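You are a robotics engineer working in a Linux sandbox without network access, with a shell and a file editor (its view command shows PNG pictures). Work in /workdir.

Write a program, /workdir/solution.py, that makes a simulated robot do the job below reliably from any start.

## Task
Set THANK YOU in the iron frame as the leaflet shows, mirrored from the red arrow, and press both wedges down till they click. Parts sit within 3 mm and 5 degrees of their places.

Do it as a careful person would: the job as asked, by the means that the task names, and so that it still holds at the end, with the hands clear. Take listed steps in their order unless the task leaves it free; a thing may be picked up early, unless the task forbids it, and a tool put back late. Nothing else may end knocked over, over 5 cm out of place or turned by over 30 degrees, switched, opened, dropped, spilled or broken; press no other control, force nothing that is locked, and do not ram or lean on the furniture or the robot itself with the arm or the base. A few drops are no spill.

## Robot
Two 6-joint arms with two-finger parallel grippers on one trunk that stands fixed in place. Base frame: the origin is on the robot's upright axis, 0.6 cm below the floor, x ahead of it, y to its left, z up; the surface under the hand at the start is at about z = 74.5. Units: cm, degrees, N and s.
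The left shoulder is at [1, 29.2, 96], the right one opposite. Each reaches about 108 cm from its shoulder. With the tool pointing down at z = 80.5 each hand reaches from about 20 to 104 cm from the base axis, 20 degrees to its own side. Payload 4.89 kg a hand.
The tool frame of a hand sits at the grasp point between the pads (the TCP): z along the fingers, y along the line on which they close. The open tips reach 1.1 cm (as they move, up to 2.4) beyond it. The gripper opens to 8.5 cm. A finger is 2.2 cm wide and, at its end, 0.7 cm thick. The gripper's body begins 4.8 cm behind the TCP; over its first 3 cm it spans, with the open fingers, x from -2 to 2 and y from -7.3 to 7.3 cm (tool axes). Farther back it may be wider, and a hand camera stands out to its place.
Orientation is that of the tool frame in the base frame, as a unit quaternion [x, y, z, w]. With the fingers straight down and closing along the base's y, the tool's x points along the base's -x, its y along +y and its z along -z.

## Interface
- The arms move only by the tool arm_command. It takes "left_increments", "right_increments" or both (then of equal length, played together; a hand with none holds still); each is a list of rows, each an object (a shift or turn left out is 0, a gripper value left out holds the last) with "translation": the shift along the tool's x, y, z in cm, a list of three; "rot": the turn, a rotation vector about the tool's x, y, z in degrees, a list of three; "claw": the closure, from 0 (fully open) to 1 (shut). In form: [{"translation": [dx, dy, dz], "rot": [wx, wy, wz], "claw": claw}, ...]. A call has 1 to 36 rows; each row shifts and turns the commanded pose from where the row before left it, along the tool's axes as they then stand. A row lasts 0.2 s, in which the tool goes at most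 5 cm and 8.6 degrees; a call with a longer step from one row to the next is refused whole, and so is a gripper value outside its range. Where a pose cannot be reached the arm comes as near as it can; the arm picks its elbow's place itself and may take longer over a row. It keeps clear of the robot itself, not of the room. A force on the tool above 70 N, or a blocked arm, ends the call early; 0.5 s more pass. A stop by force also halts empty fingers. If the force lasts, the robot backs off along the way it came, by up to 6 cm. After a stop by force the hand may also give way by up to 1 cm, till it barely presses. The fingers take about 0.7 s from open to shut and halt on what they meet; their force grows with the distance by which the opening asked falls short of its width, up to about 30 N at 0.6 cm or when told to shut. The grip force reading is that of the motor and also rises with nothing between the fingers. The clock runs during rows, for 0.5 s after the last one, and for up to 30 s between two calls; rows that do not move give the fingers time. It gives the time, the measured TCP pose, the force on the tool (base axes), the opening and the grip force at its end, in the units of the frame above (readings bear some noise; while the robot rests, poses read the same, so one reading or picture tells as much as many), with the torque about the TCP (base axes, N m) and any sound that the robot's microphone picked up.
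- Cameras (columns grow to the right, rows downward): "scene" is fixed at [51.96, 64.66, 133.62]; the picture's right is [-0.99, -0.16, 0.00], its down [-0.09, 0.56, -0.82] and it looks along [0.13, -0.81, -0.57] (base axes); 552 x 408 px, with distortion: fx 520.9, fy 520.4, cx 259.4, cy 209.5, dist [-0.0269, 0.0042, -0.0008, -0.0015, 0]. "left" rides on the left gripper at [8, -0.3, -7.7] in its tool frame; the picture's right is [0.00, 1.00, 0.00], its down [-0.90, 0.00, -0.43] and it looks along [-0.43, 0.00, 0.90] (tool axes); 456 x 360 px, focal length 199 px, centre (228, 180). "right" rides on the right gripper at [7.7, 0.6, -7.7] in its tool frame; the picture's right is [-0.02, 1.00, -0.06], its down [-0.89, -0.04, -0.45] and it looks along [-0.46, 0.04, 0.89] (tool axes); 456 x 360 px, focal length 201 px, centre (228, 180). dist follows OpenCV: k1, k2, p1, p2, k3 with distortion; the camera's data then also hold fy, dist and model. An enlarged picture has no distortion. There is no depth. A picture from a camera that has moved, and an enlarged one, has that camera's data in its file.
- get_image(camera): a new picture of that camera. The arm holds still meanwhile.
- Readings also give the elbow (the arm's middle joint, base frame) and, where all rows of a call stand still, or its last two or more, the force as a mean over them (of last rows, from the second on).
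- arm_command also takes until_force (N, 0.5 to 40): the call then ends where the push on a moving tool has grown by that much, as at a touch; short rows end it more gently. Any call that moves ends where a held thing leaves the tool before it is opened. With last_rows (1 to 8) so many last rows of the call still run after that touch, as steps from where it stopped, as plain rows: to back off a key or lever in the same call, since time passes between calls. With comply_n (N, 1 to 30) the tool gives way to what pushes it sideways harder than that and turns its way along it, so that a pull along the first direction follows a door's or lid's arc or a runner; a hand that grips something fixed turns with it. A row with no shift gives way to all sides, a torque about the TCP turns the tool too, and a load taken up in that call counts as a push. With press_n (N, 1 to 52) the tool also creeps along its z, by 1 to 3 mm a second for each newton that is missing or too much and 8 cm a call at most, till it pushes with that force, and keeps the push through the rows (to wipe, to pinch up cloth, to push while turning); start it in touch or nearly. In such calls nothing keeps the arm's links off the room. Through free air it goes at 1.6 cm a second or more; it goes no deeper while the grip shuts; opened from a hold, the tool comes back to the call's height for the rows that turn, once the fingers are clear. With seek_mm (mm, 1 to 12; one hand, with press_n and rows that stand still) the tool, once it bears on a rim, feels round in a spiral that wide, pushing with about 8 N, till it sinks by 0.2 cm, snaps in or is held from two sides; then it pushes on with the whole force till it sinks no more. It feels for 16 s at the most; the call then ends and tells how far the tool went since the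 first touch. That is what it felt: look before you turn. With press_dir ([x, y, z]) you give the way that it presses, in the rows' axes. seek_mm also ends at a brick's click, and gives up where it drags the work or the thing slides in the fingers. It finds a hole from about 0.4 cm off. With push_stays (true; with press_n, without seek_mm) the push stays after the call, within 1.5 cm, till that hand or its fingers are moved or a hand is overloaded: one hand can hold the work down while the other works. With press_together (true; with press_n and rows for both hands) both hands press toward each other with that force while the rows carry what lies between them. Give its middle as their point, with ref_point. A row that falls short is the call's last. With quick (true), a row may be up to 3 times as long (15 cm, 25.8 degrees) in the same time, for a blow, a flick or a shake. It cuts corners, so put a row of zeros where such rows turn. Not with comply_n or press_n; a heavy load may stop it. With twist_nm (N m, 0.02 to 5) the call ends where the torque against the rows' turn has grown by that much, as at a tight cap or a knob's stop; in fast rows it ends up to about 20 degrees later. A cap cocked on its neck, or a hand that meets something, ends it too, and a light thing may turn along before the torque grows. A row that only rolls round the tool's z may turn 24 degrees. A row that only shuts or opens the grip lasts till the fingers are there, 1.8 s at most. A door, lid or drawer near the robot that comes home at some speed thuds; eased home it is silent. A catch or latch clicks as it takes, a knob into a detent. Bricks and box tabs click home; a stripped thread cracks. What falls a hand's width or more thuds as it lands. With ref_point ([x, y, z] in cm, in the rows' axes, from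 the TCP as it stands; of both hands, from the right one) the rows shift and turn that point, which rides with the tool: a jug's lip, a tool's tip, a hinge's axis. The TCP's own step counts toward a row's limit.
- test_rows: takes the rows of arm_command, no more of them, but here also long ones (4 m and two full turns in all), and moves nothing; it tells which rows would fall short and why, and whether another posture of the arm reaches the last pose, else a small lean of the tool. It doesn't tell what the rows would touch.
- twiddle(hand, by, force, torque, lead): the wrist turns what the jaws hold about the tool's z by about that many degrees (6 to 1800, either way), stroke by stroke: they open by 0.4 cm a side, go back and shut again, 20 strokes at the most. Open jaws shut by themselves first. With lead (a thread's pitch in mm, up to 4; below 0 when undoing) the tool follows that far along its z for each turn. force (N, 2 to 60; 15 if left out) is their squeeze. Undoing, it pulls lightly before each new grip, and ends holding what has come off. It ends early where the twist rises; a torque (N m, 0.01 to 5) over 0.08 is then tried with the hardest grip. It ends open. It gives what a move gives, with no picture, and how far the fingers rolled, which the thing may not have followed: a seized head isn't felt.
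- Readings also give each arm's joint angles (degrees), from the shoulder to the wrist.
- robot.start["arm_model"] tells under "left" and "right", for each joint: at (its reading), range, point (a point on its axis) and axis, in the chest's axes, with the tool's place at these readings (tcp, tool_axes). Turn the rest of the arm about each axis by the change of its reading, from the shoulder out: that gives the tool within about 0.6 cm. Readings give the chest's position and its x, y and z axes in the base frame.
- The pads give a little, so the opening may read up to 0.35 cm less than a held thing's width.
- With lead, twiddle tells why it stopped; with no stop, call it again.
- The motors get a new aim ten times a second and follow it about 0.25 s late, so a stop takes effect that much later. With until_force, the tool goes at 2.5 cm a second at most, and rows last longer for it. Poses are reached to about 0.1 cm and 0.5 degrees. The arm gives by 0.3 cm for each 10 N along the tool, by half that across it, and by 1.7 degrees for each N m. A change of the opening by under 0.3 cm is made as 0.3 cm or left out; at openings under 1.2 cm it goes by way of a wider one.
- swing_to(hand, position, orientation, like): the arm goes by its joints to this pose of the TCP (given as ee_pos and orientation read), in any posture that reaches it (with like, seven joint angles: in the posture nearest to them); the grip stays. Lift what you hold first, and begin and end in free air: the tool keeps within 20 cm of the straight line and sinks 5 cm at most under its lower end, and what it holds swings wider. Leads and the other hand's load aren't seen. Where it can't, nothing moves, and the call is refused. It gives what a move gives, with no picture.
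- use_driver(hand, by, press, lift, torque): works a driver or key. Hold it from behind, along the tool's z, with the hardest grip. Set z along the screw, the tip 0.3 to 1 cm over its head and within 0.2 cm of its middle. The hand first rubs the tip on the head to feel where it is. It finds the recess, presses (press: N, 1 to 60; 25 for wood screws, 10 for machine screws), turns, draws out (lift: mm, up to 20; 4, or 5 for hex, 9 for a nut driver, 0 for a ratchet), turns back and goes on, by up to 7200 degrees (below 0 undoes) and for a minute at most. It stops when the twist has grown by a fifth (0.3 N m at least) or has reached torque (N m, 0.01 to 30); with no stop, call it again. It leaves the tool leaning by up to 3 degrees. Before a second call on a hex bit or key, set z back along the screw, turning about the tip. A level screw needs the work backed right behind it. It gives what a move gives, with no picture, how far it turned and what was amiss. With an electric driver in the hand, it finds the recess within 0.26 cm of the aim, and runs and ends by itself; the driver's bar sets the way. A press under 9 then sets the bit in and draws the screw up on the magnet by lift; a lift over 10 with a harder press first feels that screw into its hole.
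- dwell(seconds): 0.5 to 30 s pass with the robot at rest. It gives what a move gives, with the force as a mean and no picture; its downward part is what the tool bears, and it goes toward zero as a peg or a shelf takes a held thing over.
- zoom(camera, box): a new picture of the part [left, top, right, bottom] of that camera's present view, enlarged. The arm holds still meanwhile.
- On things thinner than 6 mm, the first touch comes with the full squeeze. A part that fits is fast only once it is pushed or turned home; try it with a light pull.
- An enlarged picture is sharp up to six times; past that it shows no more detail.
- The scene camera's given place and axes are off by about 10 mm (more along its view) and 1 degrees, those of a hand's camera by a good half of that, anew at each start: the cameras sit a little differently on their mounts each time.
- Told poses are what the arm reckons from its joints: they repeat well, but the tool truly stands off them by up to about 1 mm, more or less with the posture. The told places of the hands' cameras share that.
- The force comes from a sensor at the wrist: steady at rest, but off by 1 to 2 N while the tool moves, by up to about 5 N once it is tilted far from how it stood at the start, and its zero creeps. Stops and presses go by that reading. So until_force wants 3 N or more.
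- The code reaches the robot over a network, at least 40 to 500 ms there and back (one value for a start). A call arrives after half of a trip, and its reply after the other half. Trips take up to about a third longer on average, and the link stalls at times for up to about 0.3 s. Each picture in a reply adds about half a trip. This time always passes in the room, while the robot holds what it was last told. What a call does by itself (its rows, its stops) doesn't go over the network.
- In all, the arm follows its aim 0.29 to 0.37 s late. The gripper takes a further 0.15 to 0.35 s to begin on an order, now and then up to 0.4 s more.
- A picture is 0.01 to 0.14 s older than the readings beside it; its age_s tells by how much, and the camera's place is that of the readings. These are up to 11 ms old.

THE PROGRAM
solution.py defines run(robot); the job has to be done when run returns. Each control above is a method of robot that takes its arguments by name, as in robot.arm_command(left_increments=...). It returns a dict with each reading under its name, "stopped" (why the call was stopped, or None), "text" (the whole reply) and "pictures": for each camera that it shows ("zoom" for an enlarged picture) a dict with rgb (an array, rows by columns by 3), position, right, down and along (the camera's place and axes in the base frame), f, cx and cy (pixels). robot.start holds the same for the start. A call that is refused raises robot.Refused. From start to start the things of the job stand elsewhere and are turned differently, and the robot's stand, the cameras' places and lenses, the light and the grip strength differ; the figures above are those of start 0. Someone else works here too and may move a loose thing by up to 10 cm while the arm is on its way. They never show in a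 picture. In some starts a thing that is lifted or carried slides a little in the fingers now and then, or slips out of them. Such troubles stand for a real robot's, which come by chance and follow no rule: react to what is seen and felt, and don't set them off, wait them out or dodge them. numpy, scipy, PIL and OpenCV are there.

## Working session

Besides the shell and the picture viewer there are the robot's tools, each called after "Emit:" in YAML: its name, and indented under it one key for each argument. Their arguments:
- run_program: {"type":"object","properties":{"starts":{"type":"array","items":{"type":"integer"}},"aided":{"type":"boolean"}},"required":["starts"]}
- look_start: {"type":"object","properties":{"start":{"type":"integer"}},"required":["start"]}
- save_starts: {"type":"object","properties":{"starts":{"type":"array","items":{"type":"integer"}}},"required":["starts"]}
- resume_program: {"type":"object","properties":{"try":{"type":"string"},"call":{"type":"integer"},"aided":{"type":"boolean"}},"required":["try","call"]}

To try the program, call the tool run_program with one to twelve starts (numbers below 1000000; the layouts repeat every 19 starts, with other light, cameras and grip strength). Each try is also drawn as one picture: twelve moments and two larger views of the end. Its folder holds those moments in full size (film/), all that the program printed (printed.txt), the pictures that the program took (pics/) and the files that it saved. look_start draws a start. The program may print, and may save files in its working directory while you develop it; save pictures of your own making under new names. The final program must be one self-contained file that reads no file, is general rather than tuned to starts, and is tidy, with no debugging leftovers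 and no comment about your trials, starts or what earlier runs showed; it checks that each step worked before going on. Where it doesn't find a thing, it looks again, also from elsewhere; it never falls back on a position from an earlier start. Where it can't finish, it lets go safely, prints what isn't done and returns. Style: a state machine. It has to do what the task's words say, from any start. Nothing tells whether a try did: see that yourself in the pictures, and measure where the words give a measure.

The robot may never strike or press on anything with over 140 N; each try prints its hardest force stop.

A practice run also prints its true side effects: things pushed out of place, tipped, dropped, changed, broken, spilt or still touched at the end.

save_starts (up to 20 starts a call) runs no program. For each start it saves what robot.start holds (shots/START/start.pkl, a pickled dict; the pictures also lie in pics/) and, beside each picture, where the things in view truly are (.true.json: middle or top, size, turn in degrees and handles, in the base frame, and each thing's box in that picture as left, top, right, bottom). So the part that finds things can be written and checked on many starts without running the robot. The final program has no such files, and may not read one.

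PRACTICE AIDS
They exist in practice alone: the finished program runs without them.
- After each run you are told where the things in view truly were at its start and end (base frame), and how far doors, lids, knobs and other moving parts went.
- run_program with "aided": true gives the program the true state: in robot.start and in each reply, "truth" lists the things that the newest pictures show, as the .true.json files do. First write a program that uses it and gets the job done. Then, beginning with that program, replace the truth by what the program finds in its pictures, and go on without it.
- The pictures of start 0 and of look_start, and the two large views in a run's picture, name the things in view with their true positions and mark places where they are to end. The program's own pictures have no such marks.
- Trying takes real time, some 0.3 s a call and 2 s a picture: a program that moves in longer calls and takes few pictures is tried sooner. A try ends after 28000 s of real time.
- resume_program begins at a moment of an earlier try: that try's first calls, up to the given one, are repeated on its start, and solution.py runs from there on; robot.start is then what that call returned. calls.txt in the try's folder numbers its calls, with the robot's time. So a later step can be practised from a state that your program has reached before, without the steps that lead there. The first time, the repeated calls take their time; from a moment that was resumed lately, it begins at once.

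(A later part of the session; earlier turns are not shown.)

```bash
cd /workdir; cat dev/src/1_geometry.py dev/src/2_vision.py
```

```text
"""Sets THANK YOU in the iron type frame and locks both rows with the brass wedges.

Models of the frame and of the parts are fitted to enlarged pictures of the hand cameras, a
planner picks grasps (and regrasps on the board where needed), and the state machine in `Job`
moves one part after the other, checking each step. Units: cm, degrees, N.
"""
import contextlib
import itertools
from collections import Counter, namedtuple
from functools import cached_property, lru_cache

import cv2
import numpy as np
from scipy import ndimage
from scipy.optimize import least_squares, minimize
from scipy.spatial.transform import Rotation

# ------------------------------------------------------------------------------------------------
# Geometry. A pose is a 4 x 4 matrix.

UP = np.array([0.0, 0.0, 1.0])
CORNERS = np.array(list(itertools.product((-1.0, 1.0), repeat=3)))
SQUARE = np.array([[1.0, 1.0], [-1.0, 1.0], [-1.0, -1.0], [1.0, -1.0]])
inverse = np.linalg.inv


def length(vectors):
    return np.linalg.norm(vectors, axis=-1)


def unit(vectors):
    return vectors / np.maximum(length(vectors), 1e-9)[..., None]


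def wrapped(angle):
    return (angle + 180.0) % 360.0 - 180.0


def bearing(vector):
    return np.degrees(np.arctan2(vector[1], vector[0]))


def shift(vector):
    pose = np.eye(4)
    pose[:3, 3] = vector
    return pose


def turn(x=0.0, y=0.0, z=0.0):
    """The turn by the rotation vector (x, y, z)."""
    pose = np.eye(4)
    pose[:3, :3] = cv2.Rodrigues(np.radians([x, y, z]))[0]
    return pose


def turn_vector(pose):
    return Rotation.from_matrix(pose[:3, :3]).as_rotvec(degrees=True)


def placed(pose, position):
    """The orientation of `pose` at another position."""
    return shift(position - pose[:3, 3]) @ pose


def carry(pose, points):
    return np.asarray(points, float) @ pose[:3, :3].T + pose[:3, 3]


def tilt(pose):
    return np.degrees(np.arccos(np.clip(pose[2, 2], -1.0, 1.0)))


def at_height(points, z):
    return np.column_stack([points, np.full(len(points), z)])


class Box(namedtuple("Box", "pose half")):
    def corners(self):
        return carry(self.pose, CORNERS * self.half)

    def bottom(self):
        return self.pose[2, 3] - np.abs(self.pose[2, :3]) @ self.half

    def top(self):
        return self.pose[2, 3] + np.abs(self.pose[2, :3]) @ self.half

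    def grown(self, margin):
        return Box(self.pose, self.half + margin)

    def distance(self, points):
        """Signed distance from the box's surface, negative inside."""
        beyond = np.moveaxis(np.abs((points - self.pose[:3, 3]) @ self.pose[:3, :3]) - self.half, -1, 0).copy()
        return np.sqrt((np.maximum(beyond, 0.0) ** 2).sum(axis=0)) + np.minimum(beyond.max(axis=0), 0.0)

    def plan_distance(self, points):
        """The same as seen from above: the box counts as endless along its most upright axis."""
        endless = np.where(np.arange(3) == np.abs(self.pose[2, :3]).argmax(), 1e3, self.half)
        return Box(self.pose, endless).distance(points)


# ------------------------------------------------------------------------------------------------
# The kit at scale 1; its true scale is measured. In the axes of the frame and of each part,
# x points to the arrow's end of a row and y to the head of the letters.

FRAME_HALF = np.array([9.75, 6.1])
FRAME_HEIGHT = 1.55
CHANNEL_HALF = np.array([8.155, 1.75])
CHANNEL_DEPTH = 1.0
ROW_Y = (2.75, -2.75)
ARROW = (9.0, 2.75, 0.0)
ROWS = (("T", "H", "A", "N", "K"), ("Y", "O", "U", "sprig"))
SPARES = ("E", "L")
WEDGE = "wedge"
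SYMMETRIC = ("H", "N", "O", WEDGE)  # the same after half a turn
WIDTHS = {"T": 2.3, "H": 2.9, "A": 3.1, "N": 3.3, "K": 2.7, "Y": 2.5, "O": 3.5, "U": 2.8,
          "sprig": 5.53, "E": 2.45, "L": 2.1, WEDGE: 1.8}
PLAY = 0.03
BEVEL = 0.02
INK_Z = 1.33


def mirrored(half, flip=(-1, 1)):
    return half + [(x * flip[0], y * flip[1]) for x, y in reversed(half)]


def half_turned(half):
    return half + [(-x, -y) for x, y in half]


LEAF = [(-87, 11), (-116, 27), (-137, 62), (-151, 135), (-89, 116), (-54, 94), (-37, 62), (-30, 11)]
STALK = [(-258, 0), (-209, 30), (-173, 42), (-135, 33), (-100, 11)]
STALK += [(x + 120 * pair, y) for pair in range(3) for x, y in LEAF] + [(257, 11)]
GLYPHS = {  # outlines of the mirrored faces, in tenths of a millimetre
    "T": [mirrored([(97, 150), (97, 92), (29, 92), (29, -150)])],
    "H": [mirrored([(69, 29), (69, 150), (127, 150), (127, -150), (69, -150), (69, -29)])],
    "A": [mirrored([(30, 150), (137, -150), (75, -150), (56, -96)]), [(0, 64), (35, -38), (-35, -38)]],
    "N": [half_turned([(147, 150), (80, 150), (-89, -66), (-89, 150), (-147, 150)])],
    "K": [[(117, 150), (59, 150), (59, 36), (-45, 150), (-121, 150), (-13, 29), (-121, -150),
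           (-55, -150), (28, -15), (59, -49), (59, -150), (117, -150)]],
    "Y": [mirrored([(0, 54), (50, 150), (107, 150), (107, 135), (29, -17), (29, -150)])],
    "O": [half_turned(mirrored([(157, 54), (150, 91), (128, 123), (98, 143), (62, 150)])),
          half_turned(mirrored([(99, 54), (89, 81), (65, 92)]))],
    "U": [mirrored([(30, -91), (53, -79), (64, -55), (64, 150), (122, 150), (122, -54), (114, -91),
                    (93, -123), (62, -143), (26, -150)])],
    "sprig": [mirrored(STALK, (1, -1))],
    "E": [mirrored([(-84, 29), (47, 29), (47, 92), (-105, 92), (-105, 150), (105, 150)], (1, -1))],
    "L": [[(87, 150), (29, 150), (29, -92), (-87, -92), (-87, -150), (87, -150)]],
    WEDGE: [],
}
WEDGE_PROFILE = [(-0.52, -1.0), (0.52, -1.0), (0.89, -0.25), (0.89, 1.09), (-0.89, 1.09), (-0.89, -0.25)]

YELLOW, GREEN, LIGHT, PLAIN = range(4)  # what rises across an edge; PLAIN: any change of colour
WOOD, INK = 1, 2

Edges = namedtuple("Edges", "points tangents faces")
Shape = namedtuple("Shape", "body glyph edges half")


def sample_edges(segments, spacing, margin):
    """Points along (start, end, normals of the two adjoining faces) segments."""
    points, tangents, faces = [], [], []
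    for start, end, normals in segments:
        span = length(end - start) - 2 * margin
        count = int(span / spacing + 0.7)
        direction = unit(end - start)
        for index in range(count):
            points.append(start + direction * (margin + span * (index + 0.5) / count))
            tangents.append(direction)
            faces.append(normals)
    return Edges(np.array(points), np.array(tangents), np.array(faces, float))


def sides(ring):
    return zip(ring, np.roll(ring, -1, axis=0))


@lru_cache(maxsize=None)
def part_shape(kind):
    """A part is a prism along y with its foot at z = -1, and a raised glyph on top."""
    if kind == WEDGE:
        profile, half = np.array(WEDGE_PROFILE), np.array([WIDTHS[kind] / 2, 1.68, 1.05])
    else:
        half = np.array([WIDTHS[kind] / 2, 1.7, 1.165])
        profile = SQUARE * (half[0] - BEVEL, 1.0 - BEVEL)
    ring = np.insert(profile, 1, 0.0, axis=1)
    end = np.array([0.0, half[1] - BEVEL, 0.0])
    normals = [unit(np.cross(end, b - a)) for a, b in sides(ring)]
    segments = []
    for index, (a, b) in enumerate(sides(ring)):
        segments += [(a + side, b + side, (normals[index], unit(side))) for side in (end, -end)]
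        segments.append((a - end, a + end, (normals[index], normals[index - 1])))
    glyph = [at_height(np.array(outline) / 100.0, INK_Z) for outline in GLYPHS[kind]]
    segments += [(a, b, (UP, -UP)) for outline in glyph for a, b in sides(outline)]
    return Shape(np.vstack([ring + end, ring - end]), glyph, sample_edges(segments, 0.13, 0.1), half)


@lru_cache(maxsize=None)
def frame_edges():
    """The upper edges of the frame's walls, and the lower ones in the channels; the first face is the wall."""
    rings = [(at_height(SQUARE * FRAME_HALF, 0.0), 1)]
    rings += [(at_height(SQUARE * CHANNEL_HALF + (0, y), z), -1) for y in ROW_Y for z in (0.0, -CHANNEL_DEPTH)]
    return sample_edges([(a, b, (outward * unit(np.cross(b - a, UP)), UP))
                         for ring, outward in rings for a, b in sides(ring)], 0.2, 0.5)


class Thing:
    """A model at a pose, with a scale and the share of its edges that its last fit found."""

    def __init__(self, kind, pose, scale, quality=0.0):
        self.kind, self.pose, self.scale, self.quality = kind, pose, scale, quality

    @property
    def position(self):
        return self.pose[:3, 3]

    def moved(self, pose, scale=None):
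        return type(self)(self.kind, pose, scale or self.scale, self.quality)

    def world(self, points):
        return carry(self.pose, np.asarray(points) * self.scale)

    def seen_edges(self, edges, view):
        """Edge points, their pixels, their normals there, and how squarely their faces are seen."""
        rotation = self.pose[:3, :3]
        points = self.world(edges.points)
        pixels = view.project(points)
        along = unit(view.project(points + 0.01 * edges.tangents @ rotation.T) - pixels)
        facing = np.einsum("nfi,ni->nf", edges.faces, unit(view.position - points) @ rotation)
        return points, pixels, along[:, ::-1] * (-1, 1), facing


def fill(image, polygons, value):
    cv2.fillPoly(image, [np.round(polygon * 16).astype(np.int32) for polygon in polygons], value, shift=4)


def hull(pixels):
    return cv2.convexHull(pixels.astype(np.float32))[:, 0]


class Part(Thing):
    """A letter block, the sprig block or a wedge."""

    @property
    def shape(self):
        return part_shape(self.kind)

    def box(self):
        half = self.shape.half
        return Box(self.pose @ shift(UP * (half[2] - 1.0) * self.scale), half * self.scale)

    def twins(self):
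        """The poses in which the part looks the same."""
        return [self.pose @ turn(z=z) for z in ((0, 180) if self.kind in SYMMETRIC else (0,))]

    def slope(self):
        """The turn by which the part is off lying level on one of its faces."""
        axis = self.pose[:3, np.abs(self.pose[2, :3]).argmax()]
        sine = np.cross(UP, axis * np.sign(axis[2]))
        return unit(sine) * np.degrees(np.arcsin(length(sine)))

    def levelled(self):
        return self.moved(placed(turn(*-self.slope()) @ self.pose, self.position))

    def angle_to(self, pose):
        return min(length(turn_vector(inverse(twin) @ pose)) for twin in self.twins())

    def paint(self, view, relief=True):
        """A picture of WOOD and INK labels as the view would show the part."""
        labels = np.zeros(view.seen.shape, np.uint8)
        fill(labels, [hull(view.project(self.world(self.shape.body)))], WOOD)
        faces = [view.project(self.world(outline)) for outline in self.shape.glyph]
        if relief:
            for outline, face in zip(self.shape.glyph, faces):
                foot = view.project(self.world(at_height(outline[:, :2], 1.0)))
                for wall in np.stack([face, np.roll(face, 1, 0), np.roll(foot, 1, 0), foot], axis=1):
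                    fill(labels, [wall], WOOD)
        if faces and (view.position - self.world(UP * INK_Z)) @ self.pose[:3, 2] > 0:
            fill(labels, faces, INK)
        return labels

    def outline(self, view):
        """Visible edge points, their normals in the picture and what rises along these."""
        points, pixels, normals, facing = self.seen_edges(self.shape.edges, view)
        labels = self.paint(view)
        step = normals * max(2.0, 0.06 * view.density(self.position))
        ahead, behind = (view.pick(labels, pixels + side) == WOOD for side in (step, -step))
        faces = self.shape.edges.faces
        crease = ahead & behind & (facing.min(axis=1) > 0.15) & ((faces[:, 0] * faces[:, 1]).sum(axis=1) < 0.7)
        keep = ((ahead != behind) & (facing.max(axis=1) > 0)) | crease
        normals = np.where(ahead[:, None], normals, -normals)
        return points[keep], normals[keep], np.where(crease, PLAIN, YELLOW)[keep]


class Frame(Thing):
    """The iron frame; its origin is the middle of its top face."""

    def box(self):
        return Box(self.pose @ shift(-UP * FRAME_HEIGHT / 2 * self.scale),
                   np.append(FRAME_HALF, FRAME_HEIGHT / 2) * self.scale)

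    def paint(self, view):
        """A picture that is 1 on the frame's iron and 2 on the floors of its channels."""
        labels, floors, mouths = np.zeros((3,) + view.seen.shape, np.uint8)
        fill(labels, [hull(view.project(self.box().corners()))], 1)
        for image, z in ((floors, -CHANNEL_DEPTH), (mouths, 0.0)):
            fill(image, [view.project(self.world(at_height(SQUARE * CHANNEL_HALF + (0, y), z)))
                         for y in ROW_Y], 1)
        return labels + floors * mouths

    def outline(self, view):
        edges = frame_edges()
        points, pixels, normals, facing = self.seen_edges(edges, view)
        wall = facing[:, 0]
        top = edges.points[:, 2] == 0
        outer = (np.abs(edges.points[:, :2]) > FRAME_HALF - 0.01).any(axis=1)
        crease = top & (wall > 0.25)
        keep = crease | np.where(top, wall < -0.02, wall > 0.02)
        outward = view.project(self.world(edges.points + 0.01 * edges.faces[:, 0])) - pixels
        normals = np.where((((normals * outward).sum(axis=1) > 0) != crease)[:, None], normals, -normals)
        return points[keep], normals[keep], np.where(outer & ~crease, GREEN, LIGHT)[keep]

    def seat(self, slot):
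        """The part as it is to sit in the frame."""
        return Part(slot.kind, self.pose @ shift(np.array([slot.x, slot.y, 0.0]) * self.scale), self.scale)


Slot = namedtuple("Slot", "kind x y")


def leaflet_slots():
    """The places in the leaflet's order: each row from the arrow's end, then the wedges."""
    blocks, wedges = [], []
    for kinds, y in zip(ROWS, ROW_Y):
        edge = CHANNEL_HALF[0]
        for kind in kinds + (WEDGE,):
            (wedges if kind == WEDGE else blocks).append(Slot(kind, edge - PLAY - WIDTHS[kind] / 2, y))
            edge -= PLAY + WIDTHS[kind]
    return blocks + wedges


SLOTS = leaflet_slots()
# ------------------------------------------------------------------------------------------------
# Vision

FINE = 0.0  # a search for edges within two pixels only
UNUSABLE_PICTURE = (ValueError, IndexError, ArithmeticError, cv2.error)  # what a fit to an empty view may raise


class View:
    """A picture with its pinhole camera; `seen` is false where something known hides the scene."""

    def __init__(self, rgb, pose, f, centre, white, seen=None):
        self.rgb, self.pose, self.f, self.centre, self.white = rgb, pose, f, np.array(centre), white
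        self.position, self.axes = pose[:3, 3], pose[:3, :3]
        self.seen = np.ones(rgb.shape[:2], np.uint8) if seen is None else seen

    def project(self, points):
        local = (points - self.position) @ self.axes
        return self.f * local[..., :2] / np.maximum(local[..., 2:], 0.5) + self.centre

    def density(self, points):
        """Pixels to the centimetre at these points."""
        return self.f / np.maximum((points - self.position) @ self.axes[:, 2], 0.5)

    def at_level(self, pixels, z):
        """Where the rays through these pixels reach the height z."""
        rays = at_height((np.atleast_2d(pixels) - self.centre) / self.f, 1.0) @ self.axes.T
        return self.position + rays * (z - self.position[2]) / rays[:, 2:]

    def without(self, bodies):
        """The view less what the convex hulls of these sets of points cover."""
        seen = self.seen.copy()
        for points in bodies:
            fill(seen, [hull(self.project(points))], 0)
        return View(self.rgb, self.pose, self.f, self.centre, self.white, seen)

    def facing(self, plane, half, density):
        """The view resampled to look squarely at a rectangle about the origin of the pose `plane`."""
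        pose = placed(plane @ turn(x=180), self.position)
        local = carry(inverse(pose), plane[:3, 3])
        size = np.round(2 * density * np.asarray(half)).astype(int)
        f, centre = density * local[2], (size - 1) / 2 - density * local[:2]
        own, new = (np.array([[k, 0, c[0]], [0, k, c[1]], [0, 0, 1]]) for k, c in
                    ((self.f, self.centre), (f, centre)))
        warp = own @ self.axes.T @ pose[:3, :3] @ inverse(new)
        blurred = cv2.GaussianBlur(self.rgb, (0, 0), max(0.3, 0.3 * self.density(plane[:3, 3]) / density))
        rgb, seen = (cv2.warpPerspective(image, warp, tuple(size), flags=cv2.INTER_LINEAR | cv2.WARP_INVERSE_MAP)
                     for image in (blurred, self.seen))
        return View(rgb, pose, f, centre, self.white, seen)

    @staticmethod
    def pick(image, pixels, interpolation=cv2.INTER_NEAREST):
        grid = pixels.reshape(len(pixels), -1, 2).astype(np.float32)
        return cv2.remap(image, grid, None, interpolation).reshape(pixels.shape[:-1] + image.shape[2:])

    @cached_property
    def layers(self):
        """Per pixel: how much it looks like wood or brass, how much like the board, its log lightness."""
        red, green, blue = cv2.split(np.log(self.rgb / self.white.astype(np.float32) + 6.0))
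        yellow = np.clip((np.minimum(green - blue, 0.7 * (red - blue)) - 0.08) / 0.2, 0, 1)
        glare = np.clip((green - max(green.max(), np.log(200.0)) + 0.14) / 0.07, 0, 1).astype(np.float32)
        yellow = np.maximum(yellow, 0.5 * glare)
        board = np.clip((green - red - 0.05) / 0.12, 0, 1) * (1 - yellow)
        return cv2.merge([yellow, board, (red + green + blue) / 3])

    def find_edges(self, points, normals, rises, reach):
        """How far along the normals (cm) the picture's edges lie, and which of them were found."""
        density = self.density(points)
        span = np.ceil(max(2.0, reach * np.median(density)))
        stride = max(0.5, span / 16)
        steps = np.arange(-span - 2 * stride, span + 2.1 * stride, stride)
        lines = self.project(points)[:, None] + normals[:, None] * steps[:, None]
        rows = np.arange(len(points))
        if reach == FINE:
            profile = self.pick(self.rgb, lines, cv2.INTER_LINEAR)
            contrast = length(profile[:, 4:] - profile[:, :-4]) / 9.0
        else:
            profile = self.pick(self.layers, lines, cv2.INTER_LINEAR)[rows, :, np.minimum(rises, LIGHT)]
            contrast = (profile[:, 4:] - profile[:, :-4]) / 0.1
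        seen = self.pick(self.seen, lines)
        contrast = contrast * seen[:, 4:] * seen[:, :-4]
        steps = steps[2:-2]
        best = np.clip((contrast * (1 - 0.4 * np.abs(steps) / span)).argmax(axis=1), 1, len(steps) - 2)
        before, peak, after = (contrast[rows, best + side] for side in (-1, 0, 1))
        between = 0.5 * (before - after) / np.minimum(before - 2 * peak + after, -1e-6)
        found = (peak > 1.0) & (np.abs(between) < 2.0) & ((rises != PLAIN) | (reach == FINE))
        return (steps[best] + stride * between) / density, found

    def visible_outline(self, thing):
        points, normals, rises = thing.outline(self)
        if len(points) == 0:
            return points, normals, rises
        across = self.project(points)[:, None] + normals[:, None] * np.array([[-3.0], [3.0]])
        keep = self.pick(self.seen, across).all(axis=1)
        return points[keep], normals[keep], rises[keep]


# How far a fit may move a model: x, y, z (cm), turns about them (radians), log scale.
ANY_POSE = np.array([1.0, 1.0, 1.0, 0.4, 0.4, 0.4, 1e-6])
LEVEL_POSE = np.array([2.0, 2.0, 3.0, 0.02, 0.02, 0.2, 1e-6])
RESTING_POSE = np.array([1.0, 1.0, 0.1, 1e-6, 1e-6, 0.3, 1e-6])
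HELD_POSE = np.array([1.0, 0.1, 1.0, 0.002, 0.004, 0.02, 1e-6])  # in the tool's axes
SLID_POSE = np.array([1.0, 0.1, 1.0, 0.002, 0.4, 0.02, 1e-6])
NEARBY_POSE = np.array([0.1, 0.1, 0.05, 0.002, 0.002, 0.02, 1e-6])
ANY_SIZE = np.array([0.0, 0.0, 0.0, 0.0, 0.0, 0.0, 0.1])
FAR_REACHES = (0.6, 0.45, 0.3, 0.2, 0.1, FINE, FINE)
NEAR_REACHES = (0.2, 0.1, FINE, FINE)


def fit(thing, views, reaches, freedom, axes=np.eye(3)):
    """Pulls the model's outline onto the edges in the views, looking as far as each reach in turn."""
    total = np.zeros(7)
    for reach in reaches:
        slopes, misses, tolerances, expected = [], [], [], 0
        for view in views:
            points, normals, rises = view.visible_outline(thing)
            if len(points) == 0:
                continue
            expected += len(points)
            miss, found = view.find_edges(points, normals, rises, reach)
            points, normals = points[found], normals[found]
            rays = (view.project(points) - view.centre) / view.f
            push = np.column_stack([normals, -(normals * rays).sum(axis=1)]) @ view.axes.T
            arms = points - thing.position
            slopes.append(np.column_stack([push @ axes, np.cross(arms, push) @ axes, (arms * push).sum(axis=1)]))
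            misses.append(miss[found])
            tolerances.append(np.maximum(0.03, 1.2 / view.density(points)))
        if sum(map(len, misses)) < 15:
            return type(thing)(thing.kind, thing.pose, thing.scale)
        slopes, misses, tolerances = np.vstack(slopes), np.concatenate(misses), np.concatenate(tolerances)
        noise = np.maximum(reach, tolerances)
        step = np.zeros(7)
        for softness in (1.0, 0.5, 0.3, 0.3):
            weights = 1 / (1 + ((misses - slopes @ step) / (softness * noise)) ** 2) / (2 * noise) ** 2
            step = np.linalg.solve(slopes.T @ (slopes * weights[:, None]) + np.diag(freedom ** -2),
                                   slopes.T @ (misses * weights) - total / freedom ** 2)
        total += step
        pose = placed(turn(*np.degrees(axes @ step[3:6])) @ thing.pose, thing.position + axes @ step[:3])
        thing = thing.moved(pose, thing.scale * np.exp(step[6]))
        thing.quality = np.count_nonzero(np.abs(misses - slopes @ step) < tolerances) / expected
    return thing


def match_frame(view, centre, reach, yaws, scales):
    """The likeliest frame within `reach` of `centre`: iron with light channels, and green around it."""
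    density, size = 3.0, 15.0
    flat = view.facing(shift(centre), np.add(reach, (size, size)), density)
    small = view.facing(shift(centre), (size, size), density)
    board = np.where(flat.seen, flat.layers[..., GREEN], 0.4).astype(np.float32)
    light = flat.layers[..., LIGHT].copy()

    def contrast(image, high, low):
        return cv2.matchTemplate(image, (high / high.sum() - low / low.sum()).astype(np.float32), cv2.TM_CCORR)

    best = None
    for yaw, scale in itertools.product(yaws, scales):
        frame = Frame("frame", shift(centre) @ turn(z=yaw), scale)
        labels = frame.paint(small)
        around = ndimage.binary_dilation(labels, iterations=4) & (labels == 0)
        scores = (contrast(board, around, labels == 1)
                  + 0.3 * np.tanh(contrast(light, labels == 2, labels == 1)))
        _, score, _, (column, row) = cv2.minMaxLoc(scores)
        if best is None or score > best.quality:
            offset = np.array([column - (scores.shape[1] - 1) / 2, (scores.shape[0] - 1) / 2 - row, 0]) / density
            best = Frame("frame", shift(offset) @ frame.pose, scale, score)
    return best


def fit_frame_afresh(view, guess):
    """Fits the frame where its place and its distance are known to a few centimetres only."""
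    yaws = bearing(guess.pose[:3, 0]) + np.array([-4.0, 0.0, 4.0])
    match = match_frame(view, guess.position, 4.5, yaws, guess.scale * np.linspace(0.84, 1.16, 11))
    position = view.position + (match.position - view.position) * guess.scale / match.scale
    return fit(guess.moved(placed(match.pose, position)), [view], (0.8,) + FAR_REACHES, LEVEL_POSE)


def turned_to_arrow(view, frame):
    """The frame, turned so that its model's arrow lies on the red one; None if there is none."""
    options = [frame, frame.moved(frame.pose @ turn(z=180))]
    patch = ARROW + at_height(SQUARE * 0.12, 0.0)
    colours = [view.pick(view.rgb, view.project(option.world(patch))).mean(axis=0) + 6.0 for option in options]
    redness = [np.log(red / green) for red, green, _ in colours]
    return options[int(np.argmax(redness))] if abs(redness[0] - redness[1]) > 0.12 else None


def iron_colour(view, frame):
    """The colour cast that the grey frame has in this view."""
    grey = ndimage.binary_erosion(frame.paint(view) * view.seen, iterations=3) & (view.rgb.max(axis=2) < 240)
    colour = view.rgb[grey].mean(axis=0)
    return colour / colour.mean()


def solve_hand_eye(sightings, scale_known):
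    """The camera's offset and the frame that explain the fits of one frame from several places."""
    marks = at_height(np.vstack([SQUARE * FRAME_HALF, SQUARE * FRAME_HALF / 2]), 0.0)
    first = sightings[0][1]

    def unpack(x):
        pose = shift(first.position + x[6:9]) @ turn(z=bearing(first.pose[:3, 0]) + x[9])
        return shift(x[:3]) @ turn(*x[3:6]), first.moved(pose, first.scale + x[10])

    def misses(x):
        offset, frame = unpack(x)
        points = frame.world(marks)
        return np.array([(view.project(carry(view.pose @ inverse(view.pose @ offset), points))
                          - view.project(seen.world(marks))) / view.density(seen.position)
                         for view, seen in sightings])

    restraint = np.array([0.02] * 6 + [0.0] * 4 + [100.0 * scale_known])
    solution = least_squares(lambda x: np.append(misses(x), restraint * x), np.zeros(11), loss="soft_l1", f_scale=0.02)
    return (*unpack(solution.x), length(misses(solution.x)).mean(axis=1))
```

```bash
cd /workdir; cat dev/src/3_scene.py dev/src/4_arm.py
```

```text
# ------------------------------------------------------------------------------------------------
# Finding the board, the leaflet and the parts

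BOARD_THICKNESS = 0.78
LEAFLET_LEAN = 30.0
EDGE_SLOPE, LEAST_SLOPE = 20.0, 6.0  # of a part that lies across the board's edge
UPRIGHT = (np.eye(4),)
SIDEWAYS = (turn(y=90), turn(y=-90), turn(x=90), turn(x=-90))
TOPPLED = SIDEWAYS + (turn(x=180),)
SAME_PLACE = 1.0  # the middles of two parts are never nearer than this
GOOD_MATCH, FAIR_MATCH, CLEAR_LEAD = 0.12, 0.22, 0.025  # in terms of `mismatch`


def mosaic(views, plane, half, density):
    """The mean of the views' layers on a rectangle, and a view that looks squarely at it."""
    flats = [view.facing(plane, half, density) for view in views]
    seen = np.array([flat.seen for flat in flats])
    layers = (np.array([flat.layers for flat in flats]) * seen[..., None]).sum(axis=0)
    flats[0].seen = seen.max(axis=0)
    return layers / np.maximum(seen.sum(axis=0, dtype=np.float32), 1)[..., None], flats[0]


def find_board(views, frame):
    """The green rectangle that the frame lies on."""
    plane = frame.pose @ shift(-UP * FRAME_HEIGHT * frame.scale)
    layers, flat = mosaic(views, plane, (60.0, 35.0), 4.0)
    iron = ndimage.binary_dilation(frame.paint(flat), iterations=8)
    patches, _ = ndimage.label(ndimage.binary_opening((layers[..., GREEN] > 0.5) | iron, iterations=4))
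    pixels = np.argwhere((patches == np.median(patches[iron])) & ~iron)[:, ::-1]
    if len(pixels) < np.count_nonzero(iron):
        return None
    points = flat.at_level(pixels, plane[2, 3])
    _, _, yaw = cv2.minAreaRect(points[:, :2].astype(np.float32))
    axes = turn(z=bearing(plane[:3, 0]) + (yaw - bearing(plane[:3, 0]) + 45.0) % 90.0 - 45.0)
    low, high = np.percentile(carry(inverse(axes), points), (0.1, 99.9), axis=0)
    low, high = low - (0.15, 0.15, BOARD_THICKNESS), high + (0.15, 0.15, 0.0)
    return Box(axes @ shift((low + high) / 2), (high - low) / 2)


def find_leaflet(views, board):
    """The card that leans behind the board: the plane on which two views agree about its print."""
    half, density = (40.0, 15.0), 2.0

    def card(distance, yaw, lean):
        return (board.pose @ shift([0.0, board.half[1] + distance, -board.half[2]]) @ turn(z=yaw)
                @ turn(x=90.0 - lean) @ shift([0.0, half[1], 0.0]))

    def shared_print(place):
        flats = [view.facing(card(*place), half, density) for view in views]
        both = cv2.erode(flats[0].seen * flats[1].seen, np.ones((5, 5)))
        first, second = (ndimage.gaussian_laplace(flat.layers[..., LIGHT], 1.2) * both for flat in flats)
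        return first * second / (1e-6 + np.sqrt((first ** 2).sum() * (second ** 2).sum()))

    place = max(itertools.product(range(-6, 20), range(-24, 25, 3), [LEAFLET_LEAN]),
                key=lambda place: shared_print(place).sum())
    place = minimize(lambda place: -shared_print(place).sum(), place, method="Nelder-Mead",
                     options={"initial_simplex": place + np.eye(4, 3), "xatol": 0.05}).x
    shares = np.cumsum(shared_print(place).sum(axis=0))
    if shares[-1] < 0.6:
        return None
    left, right = (np.argmax(shares > share * shares[-1]) / density - half[0] for share in (0.03, 0.97))
    return Box(card(*place) @ shift([(left + right) / 2, 0.0, -4.0]),
               np.array([(right - left) / 2 + 3.0, half[1] + 0.5, 4.0]))


def grounds(board, frame, point):
    """The planes that a part near this point may rest on: table, board, frame, or a slope between them."""
    planes = []
    for box in (frame.box(), board):
        local = carry(inverse(box.pose), point)
        beyond = np.abs(local[:2]) - box.half[:2]
        middle = box.pose @ shift([local[0], local[1], 0.0])
        slopes = [np.eye(3)[axis] * np.sign(local[axis]) for axis in range(2) if -1.0 < beyond[axis] and beyond.max() < 3.0]
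        if beyond.max() < 0.8:
            planes.append(middle @ shift(UP * box.half[2]))
            if box is not board:
                planes += [middle @ shift(UP * (box.half[2] + z * frame.scale)) for z in (-CHANNEL_DEPTH, INK_Z)]
                middle = middle @ shift(UP * 0.4)
                slopes = np.vstack([np.eye(3)[:2], -np.eye(3)[:2]])
        planes += [middle @ turn(*np.cross(UP, outward) * EDGE_SLOPE) for outward in slopes]
        if beyond.max() < -0.8:
            return planes
    return planes + [middle @ shift(-UP * board.half[2])]


def resting(kind, scale, face):
    """The pose of a part that rests on the plane z = 0, turned by `face`."""
    return shift(-UP * Part(kind, face, scale).box().bottom()) @ face


def resting_guesses(kinds, faces, planes, scale):
    for kind, face, plane in itertools.product(kinds, faces, planes):
        pose = resting(kind, scale, face)
        for yaw in range(0, 180 if kind in SYMMETRIC else 360, 15):
            yield Part(kind, plane @ turn(z=yaw) @ pose, scale)


def match_parts(views, point, guesses):
    """Each guess slid to where it matches the views best; the best ones first."""
    density, size, reach = 6.0, 4.0, 2.0
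    pairs, matches = [], []
    for view in views:
        flat = view.facing(shift(point), (size + reach,) * 2, density)
        yellow, green = flat.layers[..., YELLOW], flat.layers[..., GREEN]
        plain = 1 - yellow - green
        evidence = cv2.merge([yellow - 1.3 * green - plain, 0.45 * plain - 0.6 * yellow - 1.1 * green])
        pairs.append((evidence * flat.seen[..., None], view.facing(shift(point), (size,) * 2, density)))
    for guess in guesses:
        scores = 0.0
        for evidence, small in pairs:
            stencil = np.float32(guess.paint(small, relief=False)[..., None] == (WOOD, INK))
            scores += cv2.matchTemplate(evidence, stencil, cv2.TM_CCORR)
        _, score, _, (column, row) = cv2.minMaxLoc(scores)
        offset = [column / density - reach, reach - row / density, 0.0]
        matches.append((score, guess.moved(shift(offset) @ guess.pose)))
    return [part for _, part in sorted(matches, key=lambda match: -match[0])]


def widened(image, pixels):
    return cv2.dilate(image, np.ones((2 * int(pixels) + 1,) * 2))


def mismatch(part, view):
    """How badly the part explains the view: the share of wrong pixels, and some for edges not found."""
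    part = fit(part, [view], NEAR_REACHES, NEARBY_POSE)
    labels = part.paint(view)
    shown = np.count_nonzero(labels * view.seen)
    if shown <= 0.3 * np.count_nonzero(labels):
        return 1.0
    rim = widened(labels, 0.25 * view.density(part.position)) > 0
    yellow, green = view.layers[..., YELLOW], view.layers[..., GREEN]
    wrong = np.choose(labels, [np.maximum(2 * yellow - 1, 0) * rim, np.maximum(1 - 2 * yellow, green),
                               np.maximum(yellow, green)])
    return (wrong * view.seen).sum() / shown + 0.15 * (1 - part.quality)


def distinct(parts, angle):
    """Those of the parts that differ from all before them in kind or by more than this angle."""
    kept = []
    for part in parts:
        if all(part.kind != other.kind or part.angle_to(other.pose) > angle for other in kept):
            kept.append(part)
            yield part


def fit_resting(part, views, reaches):
    """Fits a part that lies somewhere; one that is about level is taken to be quite level."""
    size = ANY_SIZE * (part.kind in SPARES)
    if length(part.slope()) > LEAST_SLOPE:
        part = fit(part, views, reaches, ANY_POSE + size)
    if length(part.slope()) <= LEAST_SLOPE:
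        part = fit(part.levelled(), views, reaches, RESTING_POSE + size)
    return part


class Spots:
    """A map of what looks like parts within a rectangle."""
    DENSITY = 4.0

    def __init__(self, views, area, board, frame):
        self.area = area
        layers, flat = mosaic(views, area.pose, area.half[:2] + 6.0, self.DENSITY)
        self.seen = flat.seen > 0
        rows, columns = np.indices(self.seen.shape)
        self.points = flat.at_level(np.column_stack([columns.ravel(), rows.ravel()]), area.pose[2, 3])
        self.points = self.points.reshape(*rows.shape, 3)
        by_frame = frame.box().plan_distance(self.points) < 2.0
        open_board = (board.plan_distance(self.points) < -2.0) & ~by_frame
        yellow = ndimage.grey_closing(np.maximum(2 * layers[..., YELLOW] - 1, 0), size=7)
        self.cover = ndimage.white_tophat(np.where(open_board, 1 - layers[..., GREEN], yellow) * self.seen, size=40)
        self.strength = ndimage.gaussian_filter(self.cover, 0.8 * self.DENSITY)
        self.taken = self.strength > np.where(by_frame, 0.1, 0.25)

    def lacks(self, part):
        """Whether the map shows that nothing is where this part was."""
        near = (length((self.points - part.position)[..., :2]) < 0.6) & self.seen
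        return self.area.plan_distance(part.position) < 0 and near.any() and not self.taken[near].any()

    def middles(self):
        peaks = (self.strength == ndimage.maximum_filter(self.strength, size=15)) & self.taken
        points = self.points.reshape(-1, 3)
        return [np.average(points, axis=0, weights=self.cover.ravel() * (length(points - peak) < 2.5))
                for peak in self.points[peaks] if self.area.plan_distance(peak) < 0]


class Scene:
    """What is known about the things on the table."""

    def __init__(self):
        self.frame = self.board = self.leaflet = None
        self.loose = []
        self.filled = []  # the slots whose parts are in place
        self.blanks = []  # spots away from the board that only looked like parts

    def others(self, part=None):
        """All known parts, save the one that is where `part` is."""
        parts = self.loose + [self.frame.seat(slot) for slot in self.filled]
        return [other for other in parts if part is None or length(other.position - part.position) > SAME_PLACE]

    def forget(self, part):
        self.loose = [other for other in self.loose if length(other.position - part.position) > SAME_PLACE]

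    def is_seated(self, part, slot, proud=0.0):
        """Whether the part sits in the slot, or stands in it at most `proud` too high."""
        seat = self.frame.seat(slot)
        x, y, z = carry(inverse(seat.pose), part.position)
        return (part.kind == slot.kind and abs(x) < 0.3 and abs(y) < 0.2 and -0.3 < z < 0.25 + proud
                and part.angle_to(seat.pose) < 5.0 + 8.0 * proud)

    def isolated(self, view, part, others):
        """The view without the other parts, save where this one hides them, and without its sunken foot."""
        distance = length(part.position - view.position)
        nearer = [length(other.position - view.position) < distance for other in others]
        bodies = [other.box().corners() for other in others]
        alone, whole = view.without(bodies), part.paint(view) > 0
        alone.seen |= view.without(itertools.compress(bodies, nearer)).seen & whole
        if self.frame.box().plan_distance(part.position) < 0:
            upper = np.maximum(part.box().corners(), (-np.inf, -np.inf, self.frame.position[2] + 0.2))
            beside = view.without([upper]).seen
            alone.seen &= 1 - (beside & widened(beside & whole, 0.3 * view.density(part.position)))
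        return alone

    def rate(self, guess, views, others, reaches=FAR_REACHES):
        """The guess fitted to the views, and its mismatch."""
        part = fit_resting(guess, [self.isolated(view, guess, others) for view in views], reaches)
        return part, np.mean([mismatch(part, self.isolated(view, part, others)) for view in views])

    def confirm(self, known, views):
        """The part as the views show it, if it is still about where it was thought to be; else None."""
        part, wrong = self.rate(known, views, self.others(known))
        still = length(part.position - known.position) < SAME_PLACE and part.angle_to(known.pose) < 8.0
        return part if wrong < FAIR_MATCH and still else None

    def recognise(self, views, point, guesses):
        """The new part that fits the views best, its mismatch, and its lead over the next different guess."""
        others = self.others()
        beside = [other.box().corners() for other in others if other.position[2] > point[2] - 2.0]
        bare = [view.without(beside) for view in views]
        free = (guess for guess in match_parts(bare, point, guesses)
                if all(other.box().distance(guess.position) > 0.2 for other in others))
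        rated = dict(self.rate(guess, views, others, FAR_REACHES[:-2]) for guess in itertools.islice(distinct(free, 19.0), 14))
        best, rival, *_ = *distinct(sorted(rated, key=rated.get), 35.0), None, None
        return best, rated.get(best, 1.0), rated.get(rival, 1.0) - rated.get(best, 1.0)
# ------------------------------------------------------------------------------------------------
# The arms

FULL_GAP, EMPTY_GAP = 8.5, 1.0
GIVE = np.array([0.012, 0.012, 0.04])  # of the arm, per newton
HAND_DOWN = turn(y=180)


class Setback(Exception):
    """A step did not work; the state machine gets the hand clear and tries again."""


class OutOfReach(Setback):
    """The hand fell short of a pose in free air."""


def hand_pose(position, yaw, pitch=0.0):
    """Fingers down, camera looking toward `yaw`; a positive pitch makes it look more steeply."""
    return shift(position) @ turn(z=yaw) @ HAND_DOWN @ turn(y=pitch)


def tip_reach(gap):
    """How far the fingertips reach beyond the TCP at this opening."""
    return np.interp(gap, (0.0, 1.7, 3.4, 4.25, 5.4, 6.45, 7.5, 8.5), (2.38, 2.39, 2.28, 2.18, 1.99, 1.76, 1.45, 1.07))


def finger_bodies(gap):
    """Convex sets of points, in the tool's axes, that cover the pads, the fingers and the palm."""
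    tip, inner = tip_reach(gap), gap / 2

    def section(half_width, near, far, z):
        return [(x, y, z) for x in (-half_width, half_width) for y in (near, far)]

    finger = [section(1.15, inner + 0.02, inner + 0.8, tip) + section(1.15, inner + 0.02, inner + 0.8, tip - 3.8),
              section(0.85, inner + 0.5, inner + 1.4, tip - 0.6) + section(1.0, inner + 0.5, inner + 1.9, tip - 3.8),
              section(1.7, inner, inner + 3.9, tip - 4.2) + section(2.1, 0.7, inner + 4.5, -5.5)]
    bodies = [np.array(points) * (1, side, 1) for points in finger for side in (1, -1)]
    return bodies + [np.array(section(2.1, -4.0, 4.0, -4.8) + section(2.1, -4.0, 4.0, -7.0))]


class Arm:
    """One arm with its gripper and its camera."""

    def __init__(self, robot, side):
        self.robot, self.side = robot, side
        self.read(robot.start)
        self.aim, self.claw = self.tool, 0.0
        self.clicks = []    # where the hand was whenever a click was heard
        self.failures = []  # tool poses that did not work, each with the radius within which it warns
        picture = robot.start["pictures"][side]
        self.lens = picture["f"], np.array([picture["cx"], picture["cy"]]), np.array(picture["rgb"].shape[1::-1])
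        self.mount = inverse(self.tool) @ self.told_pose(picture)
        self.offset = np.eye(4)
        self.white = np.ones(3)
        model = robot.start["arm_model"][side]
        points, axis = np.array(model["point"]), np.array(model["axis"][1])
        self.base = points[0] + robot.start["chest position"]
        links = np.diff(points[[1, 3, 4]], axis=0)
        self.upper_arm, self.forearm = length(links - np.outer(links @ axis, axis))
        self.side_step = (points[6] - points[0]) @ axis
        self.wrist_link = abs((points[6] - points[4]) @ model["axis"][5])
        self.hand_length = abs((model["tcp"] - points[4]) @ model["axis"][6])
        aside = self.base + carry(turn(z=30.0 * np.sign(self.base[1])), [38.0, 0.0, 12.0])
        self.rest = hand_pose(aside, self.heading(aside))

    def read(self, reply):
        self.tool = shift(reply[self.side + "_ee_pos"])
        self.tool[:3, :3] = Rotation.from_quat(reply[self.side + "_orientation"]).as_matrix()
        self.gap = reply[self.side + "_finger_gap"]
        self.force = np.array(reply[self.side + "_wrist_force"])

    @property
    def position(self):
        return self.tool[:3, 3]

    def heading(self, point):
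        """The direction in which the arm stretches when its wrist is over this point."""
        away = (np.asarray(point) - self.base)[..., :2]
        sideways = np.arcsin(np.clip(self.side_step / length(away), -1.0, 1.0))
        return bearing(away.T) - np.degrees(sideways)

    def posture(self, tools):
        """For an array of tool poses: the reach to spare (below 0: out of reach), and both wrist joints."""
        along = tools[:, :3, 2]
        wrist = tools[:, :3, 3] - self.hand_length * along
        heading = np.radians(self.heading(wrist))
        across = np.column_stack([-np.sin(heading), np.cos(heading), np.zeros(len(tools))])
        link = unit(np.cross(along, across))
        joint = wrist - self.wrist_link * link - self.side_step * across
        roll = np.degrees(np.arccos(np.clip(-(tools[:, :3, 0] * link).sum(axis=1), -1.0, 1.0)))
        spare = np.min([self.upper_arm + self.forearm - 0.5 - length(joint - self.base),
                        length((wrist - self.base)[:, :2]) - 26.0,
                        (167.0 - roll) / 2,
                        50.0 * (0.95 - np.abs((along * across).sum(axis=1)))], axis=0)
        return spare, wrist, joint

    def resting_bulk(self):
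        """Boxes round the shoulder and the hand while the arm rests."""
        return [Box(placed(self.rest, self.base), np.array([14.0, 24.0, 50.0])),
                Box(self.rest @ shift([3.0, 0.0, -17.0]), np.array([11.0, 10.0, 20.0]))]

    def failures_near(self, tools):
        """For an array of tool poses: how often about the same pose did not work."""
        return sum((length(tools[:, :3, 3] - pose[:3, 3]) < radius)
                   & (length(tools[:, :3, :3] - pose[:3, :3]).max(axis=1) < 0.35) for pose, radius in self.failures)

    def path(self, start, goal, step):
        """Poses along a straight line, gentle at both ends, turning the way that the wrist allows."""
        def split(pose):
            axis = np.cross(-UP, pose[:3, 2])
            lean = unit(axis) * np.degrees(np.arctan2(length(axis), -pose[2, 2]))
            heading = self.heading(pose[:3, 3])
            yaw = heading + wrapped(bearing((turn(*-lean) @ pose @ HAND_DOWN)[:3, 0]) - heading)
            return np.concatenate([pose[:3, 3], lean, [yaw]])

        first = split(start)
        change = split(goal) - first
        steps = max(length(change[:3]) / step, (length(change[3:6]) + abs(change[6])) / 8.3)
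        shares = np.ones(max(1, int(np.ceil(steps))))
        if steps > 1:
            shares = np.concatenate([[0.5], shares[1:], [0.5]])
        states = first + np.outer(np.cumsum(shares) / shares.sum(), change)
        return [shift(state[:3]) @ turn(*state[3:6]) @ turn(z=state[6]) @ HAND_DOWN for state in states]

    def command(self, poses, claw=None, **options):
        """One call that leads the commanded pose through `poses`; tells why it stopped early, if it did."""
        rows = []
        for before, after in zip([self.aim] + poses, poses):
            change = inverse(before) @ after
            rows.append({"translation": change[:3, 3].round(4).tolist(), "rot": turn_vector(change).round(4).tolist()})
        if claw is not None:
            rows[0]["claw"] = self.claw = claw
        try:
            reply = self.robot.arm_command(**{self.side + "_increments": rows}, **options)
        except self.robot.Refused as refusal:
            raise Setback(f"a move was refused: {refusal}")
        self.read(reply)
        if any(sound in str(reply.get("heard")) for sound in ("snap", "click")):
            self.clicks.append(self.position)
        if not reply["stopped"]:
            self.aim = poses[-1]
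        elif "row's line" in reply["stopped"]:
            way = unit(poses[-1][:3, 3] - self.aim[:3, 3])
            self.aim = shift(way * (way @ (self.position - self.aim[:3, 3]))) @ self.aim
        else:
            self.aim = self.tool
        return reply["stopped"]

    def move(self, *goals, step=4.5, gap=None):
        """Goes through free air by way of the goals, and makes sure that it arrived."""
        claw = None if gap is None else float(np.clip(1 - gap / FULL_GAP, 0.0, 1.0))
        for _ in range(3):
            poses = [self.aim]
            for goal in goals:
                poses += self.path(poses[-1], goal, step)
            poses = poses[1:] + [goals[-1]]
            for first in range(0, len(poses), 36):
                if stopped := self.command(poses[first:first + 36], claw):
                    raise Setback(stopped)
            error = inverse(self.tool) @ goals[-1]
            if length(error[:3, 3]) < 0.3 and length(turn_vector(error)) < 1.2:
                return
            self.aim, goals = self.tool, goals[-1:]
        self.failures.append((goals[-1], 7.0))
        raise OutOfReach(f"the {self.side} hand does not get to its pose")

    def settle(self, goal):
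        """Trims the commanded pose until the measured one is at the goal, above all across the pads."""
        for _ in range(5):
            miss, error = goal[:3, 3] - self.position, goal @ inverse(self.tool)
            if abs(miss @ goal[:3, 1]) < 0.02 and length(miss) < 0.12 and length(turn_vector(error)) < 0.4:
                return
            self.command([placed(error @ self.aim, self.aim[:3, 3] + miss)] * 2)

    def feel(self, way, force, step=0.15):
        """Shifts the hand by `way` until it touches something; tells whether it did."""
        count = int(np.clip(np.ceil(length(way) / step), 1, 36))
        poses = [shift(way * (index + 1) / count) @ self.aim for index in range(count)]
        return bool(self.command(poses, until_force=force))

    def seek(self, force):
        """Bears down on a rim and feels round on it for the opening."""
        self.command([self.aim] * 2, press_n=force, seek_mm=3, press_dir=(-self.aim[2, :3]).round(4).tolist())
        self.aim = self.tool

    def push(self, force):
        """Leads the commanded pose on until the hand bears straight down with about this force."""
        if stopped := self.command([shift((self.force - UP * force) * GIVE) @ self.aim] * 6):
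            raise Setback(stopped)

    def open_to(self, gap):
        self.command([self.aim], claw=float(np.clip(1 - gap / FULL_GAP, 0.0, 1.0)))

    @staticmethod
    def told_pose(picture):
        pose = shift(picture["position"])
        axes = np.column_stack([picture["right"], picture["down"], picture["along"]])
        pose[:3, :3] = Rotation.from_matrix(axes).as_matrix()
        return pose

    def within_reach(self, tool):
        """The pose, shifted toward or away from the shoulder as far as the arm needs."""
        inward = np.append(unit((self.base - tool[:3, 3])[:2]), 0.0)
        tools = np.array([shift(inward * way) @ tool for way in sorted(range(-25, 40), key=abs)])
        return tools[np.argmax(self.posture(tools)[0] > 1.0)]

    def vantage(self, target, distance, yaw, pitch):
        """A tool pose from which the camera sees the target, clear of the fingers."""
        tool = hand_pose(np.zeros(3), yaw, pitch)
        return self.within_reach(placed(tool, target - carry(tool @ self.mount, unit(np.array([0, -0.12, 1])) * distance)))

    def look(self, box):
        """An enlarged picture of the part of the camera's view that holds the box."""
        f, centre, size = self.lens
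        local = carry(inverse(self.tool @ self.mount @ self.offset), box.corners())
        pixels = f * local[:, :2] / np.maximum(local[:, 2:], 1.0) + centre
        low = np.clip(np.floor(pixels.min(axis=0)), 0, size - 24)
        high = np.clip(np.ceil(pixels.max(axis=0)), low + 24, size)
        try:
            picture = self.robot.zoom(camera=self.side, box=[int(v) for v in (*low, *high)])["pictures"]["zoom"]
        except self.robot.Refused as refusal:
            raise Setback(f"a picture was refused: {refusal}")
        told = self.told_pose(picture)
        self.tool = told @ inverse(self.mount)
        rgb = cv2.GaussianBlur(picture["rgb"].astype(np.float32), (0, 0), 0.8)
        view = View(rgb, told @ self.offset, picture["f"], (picture["cx"] - 0.5, picture["cy"] - 0.5), self.white)
        return view.without(carry(self.tool, body) for body in finger_bodies(self.gap))
```

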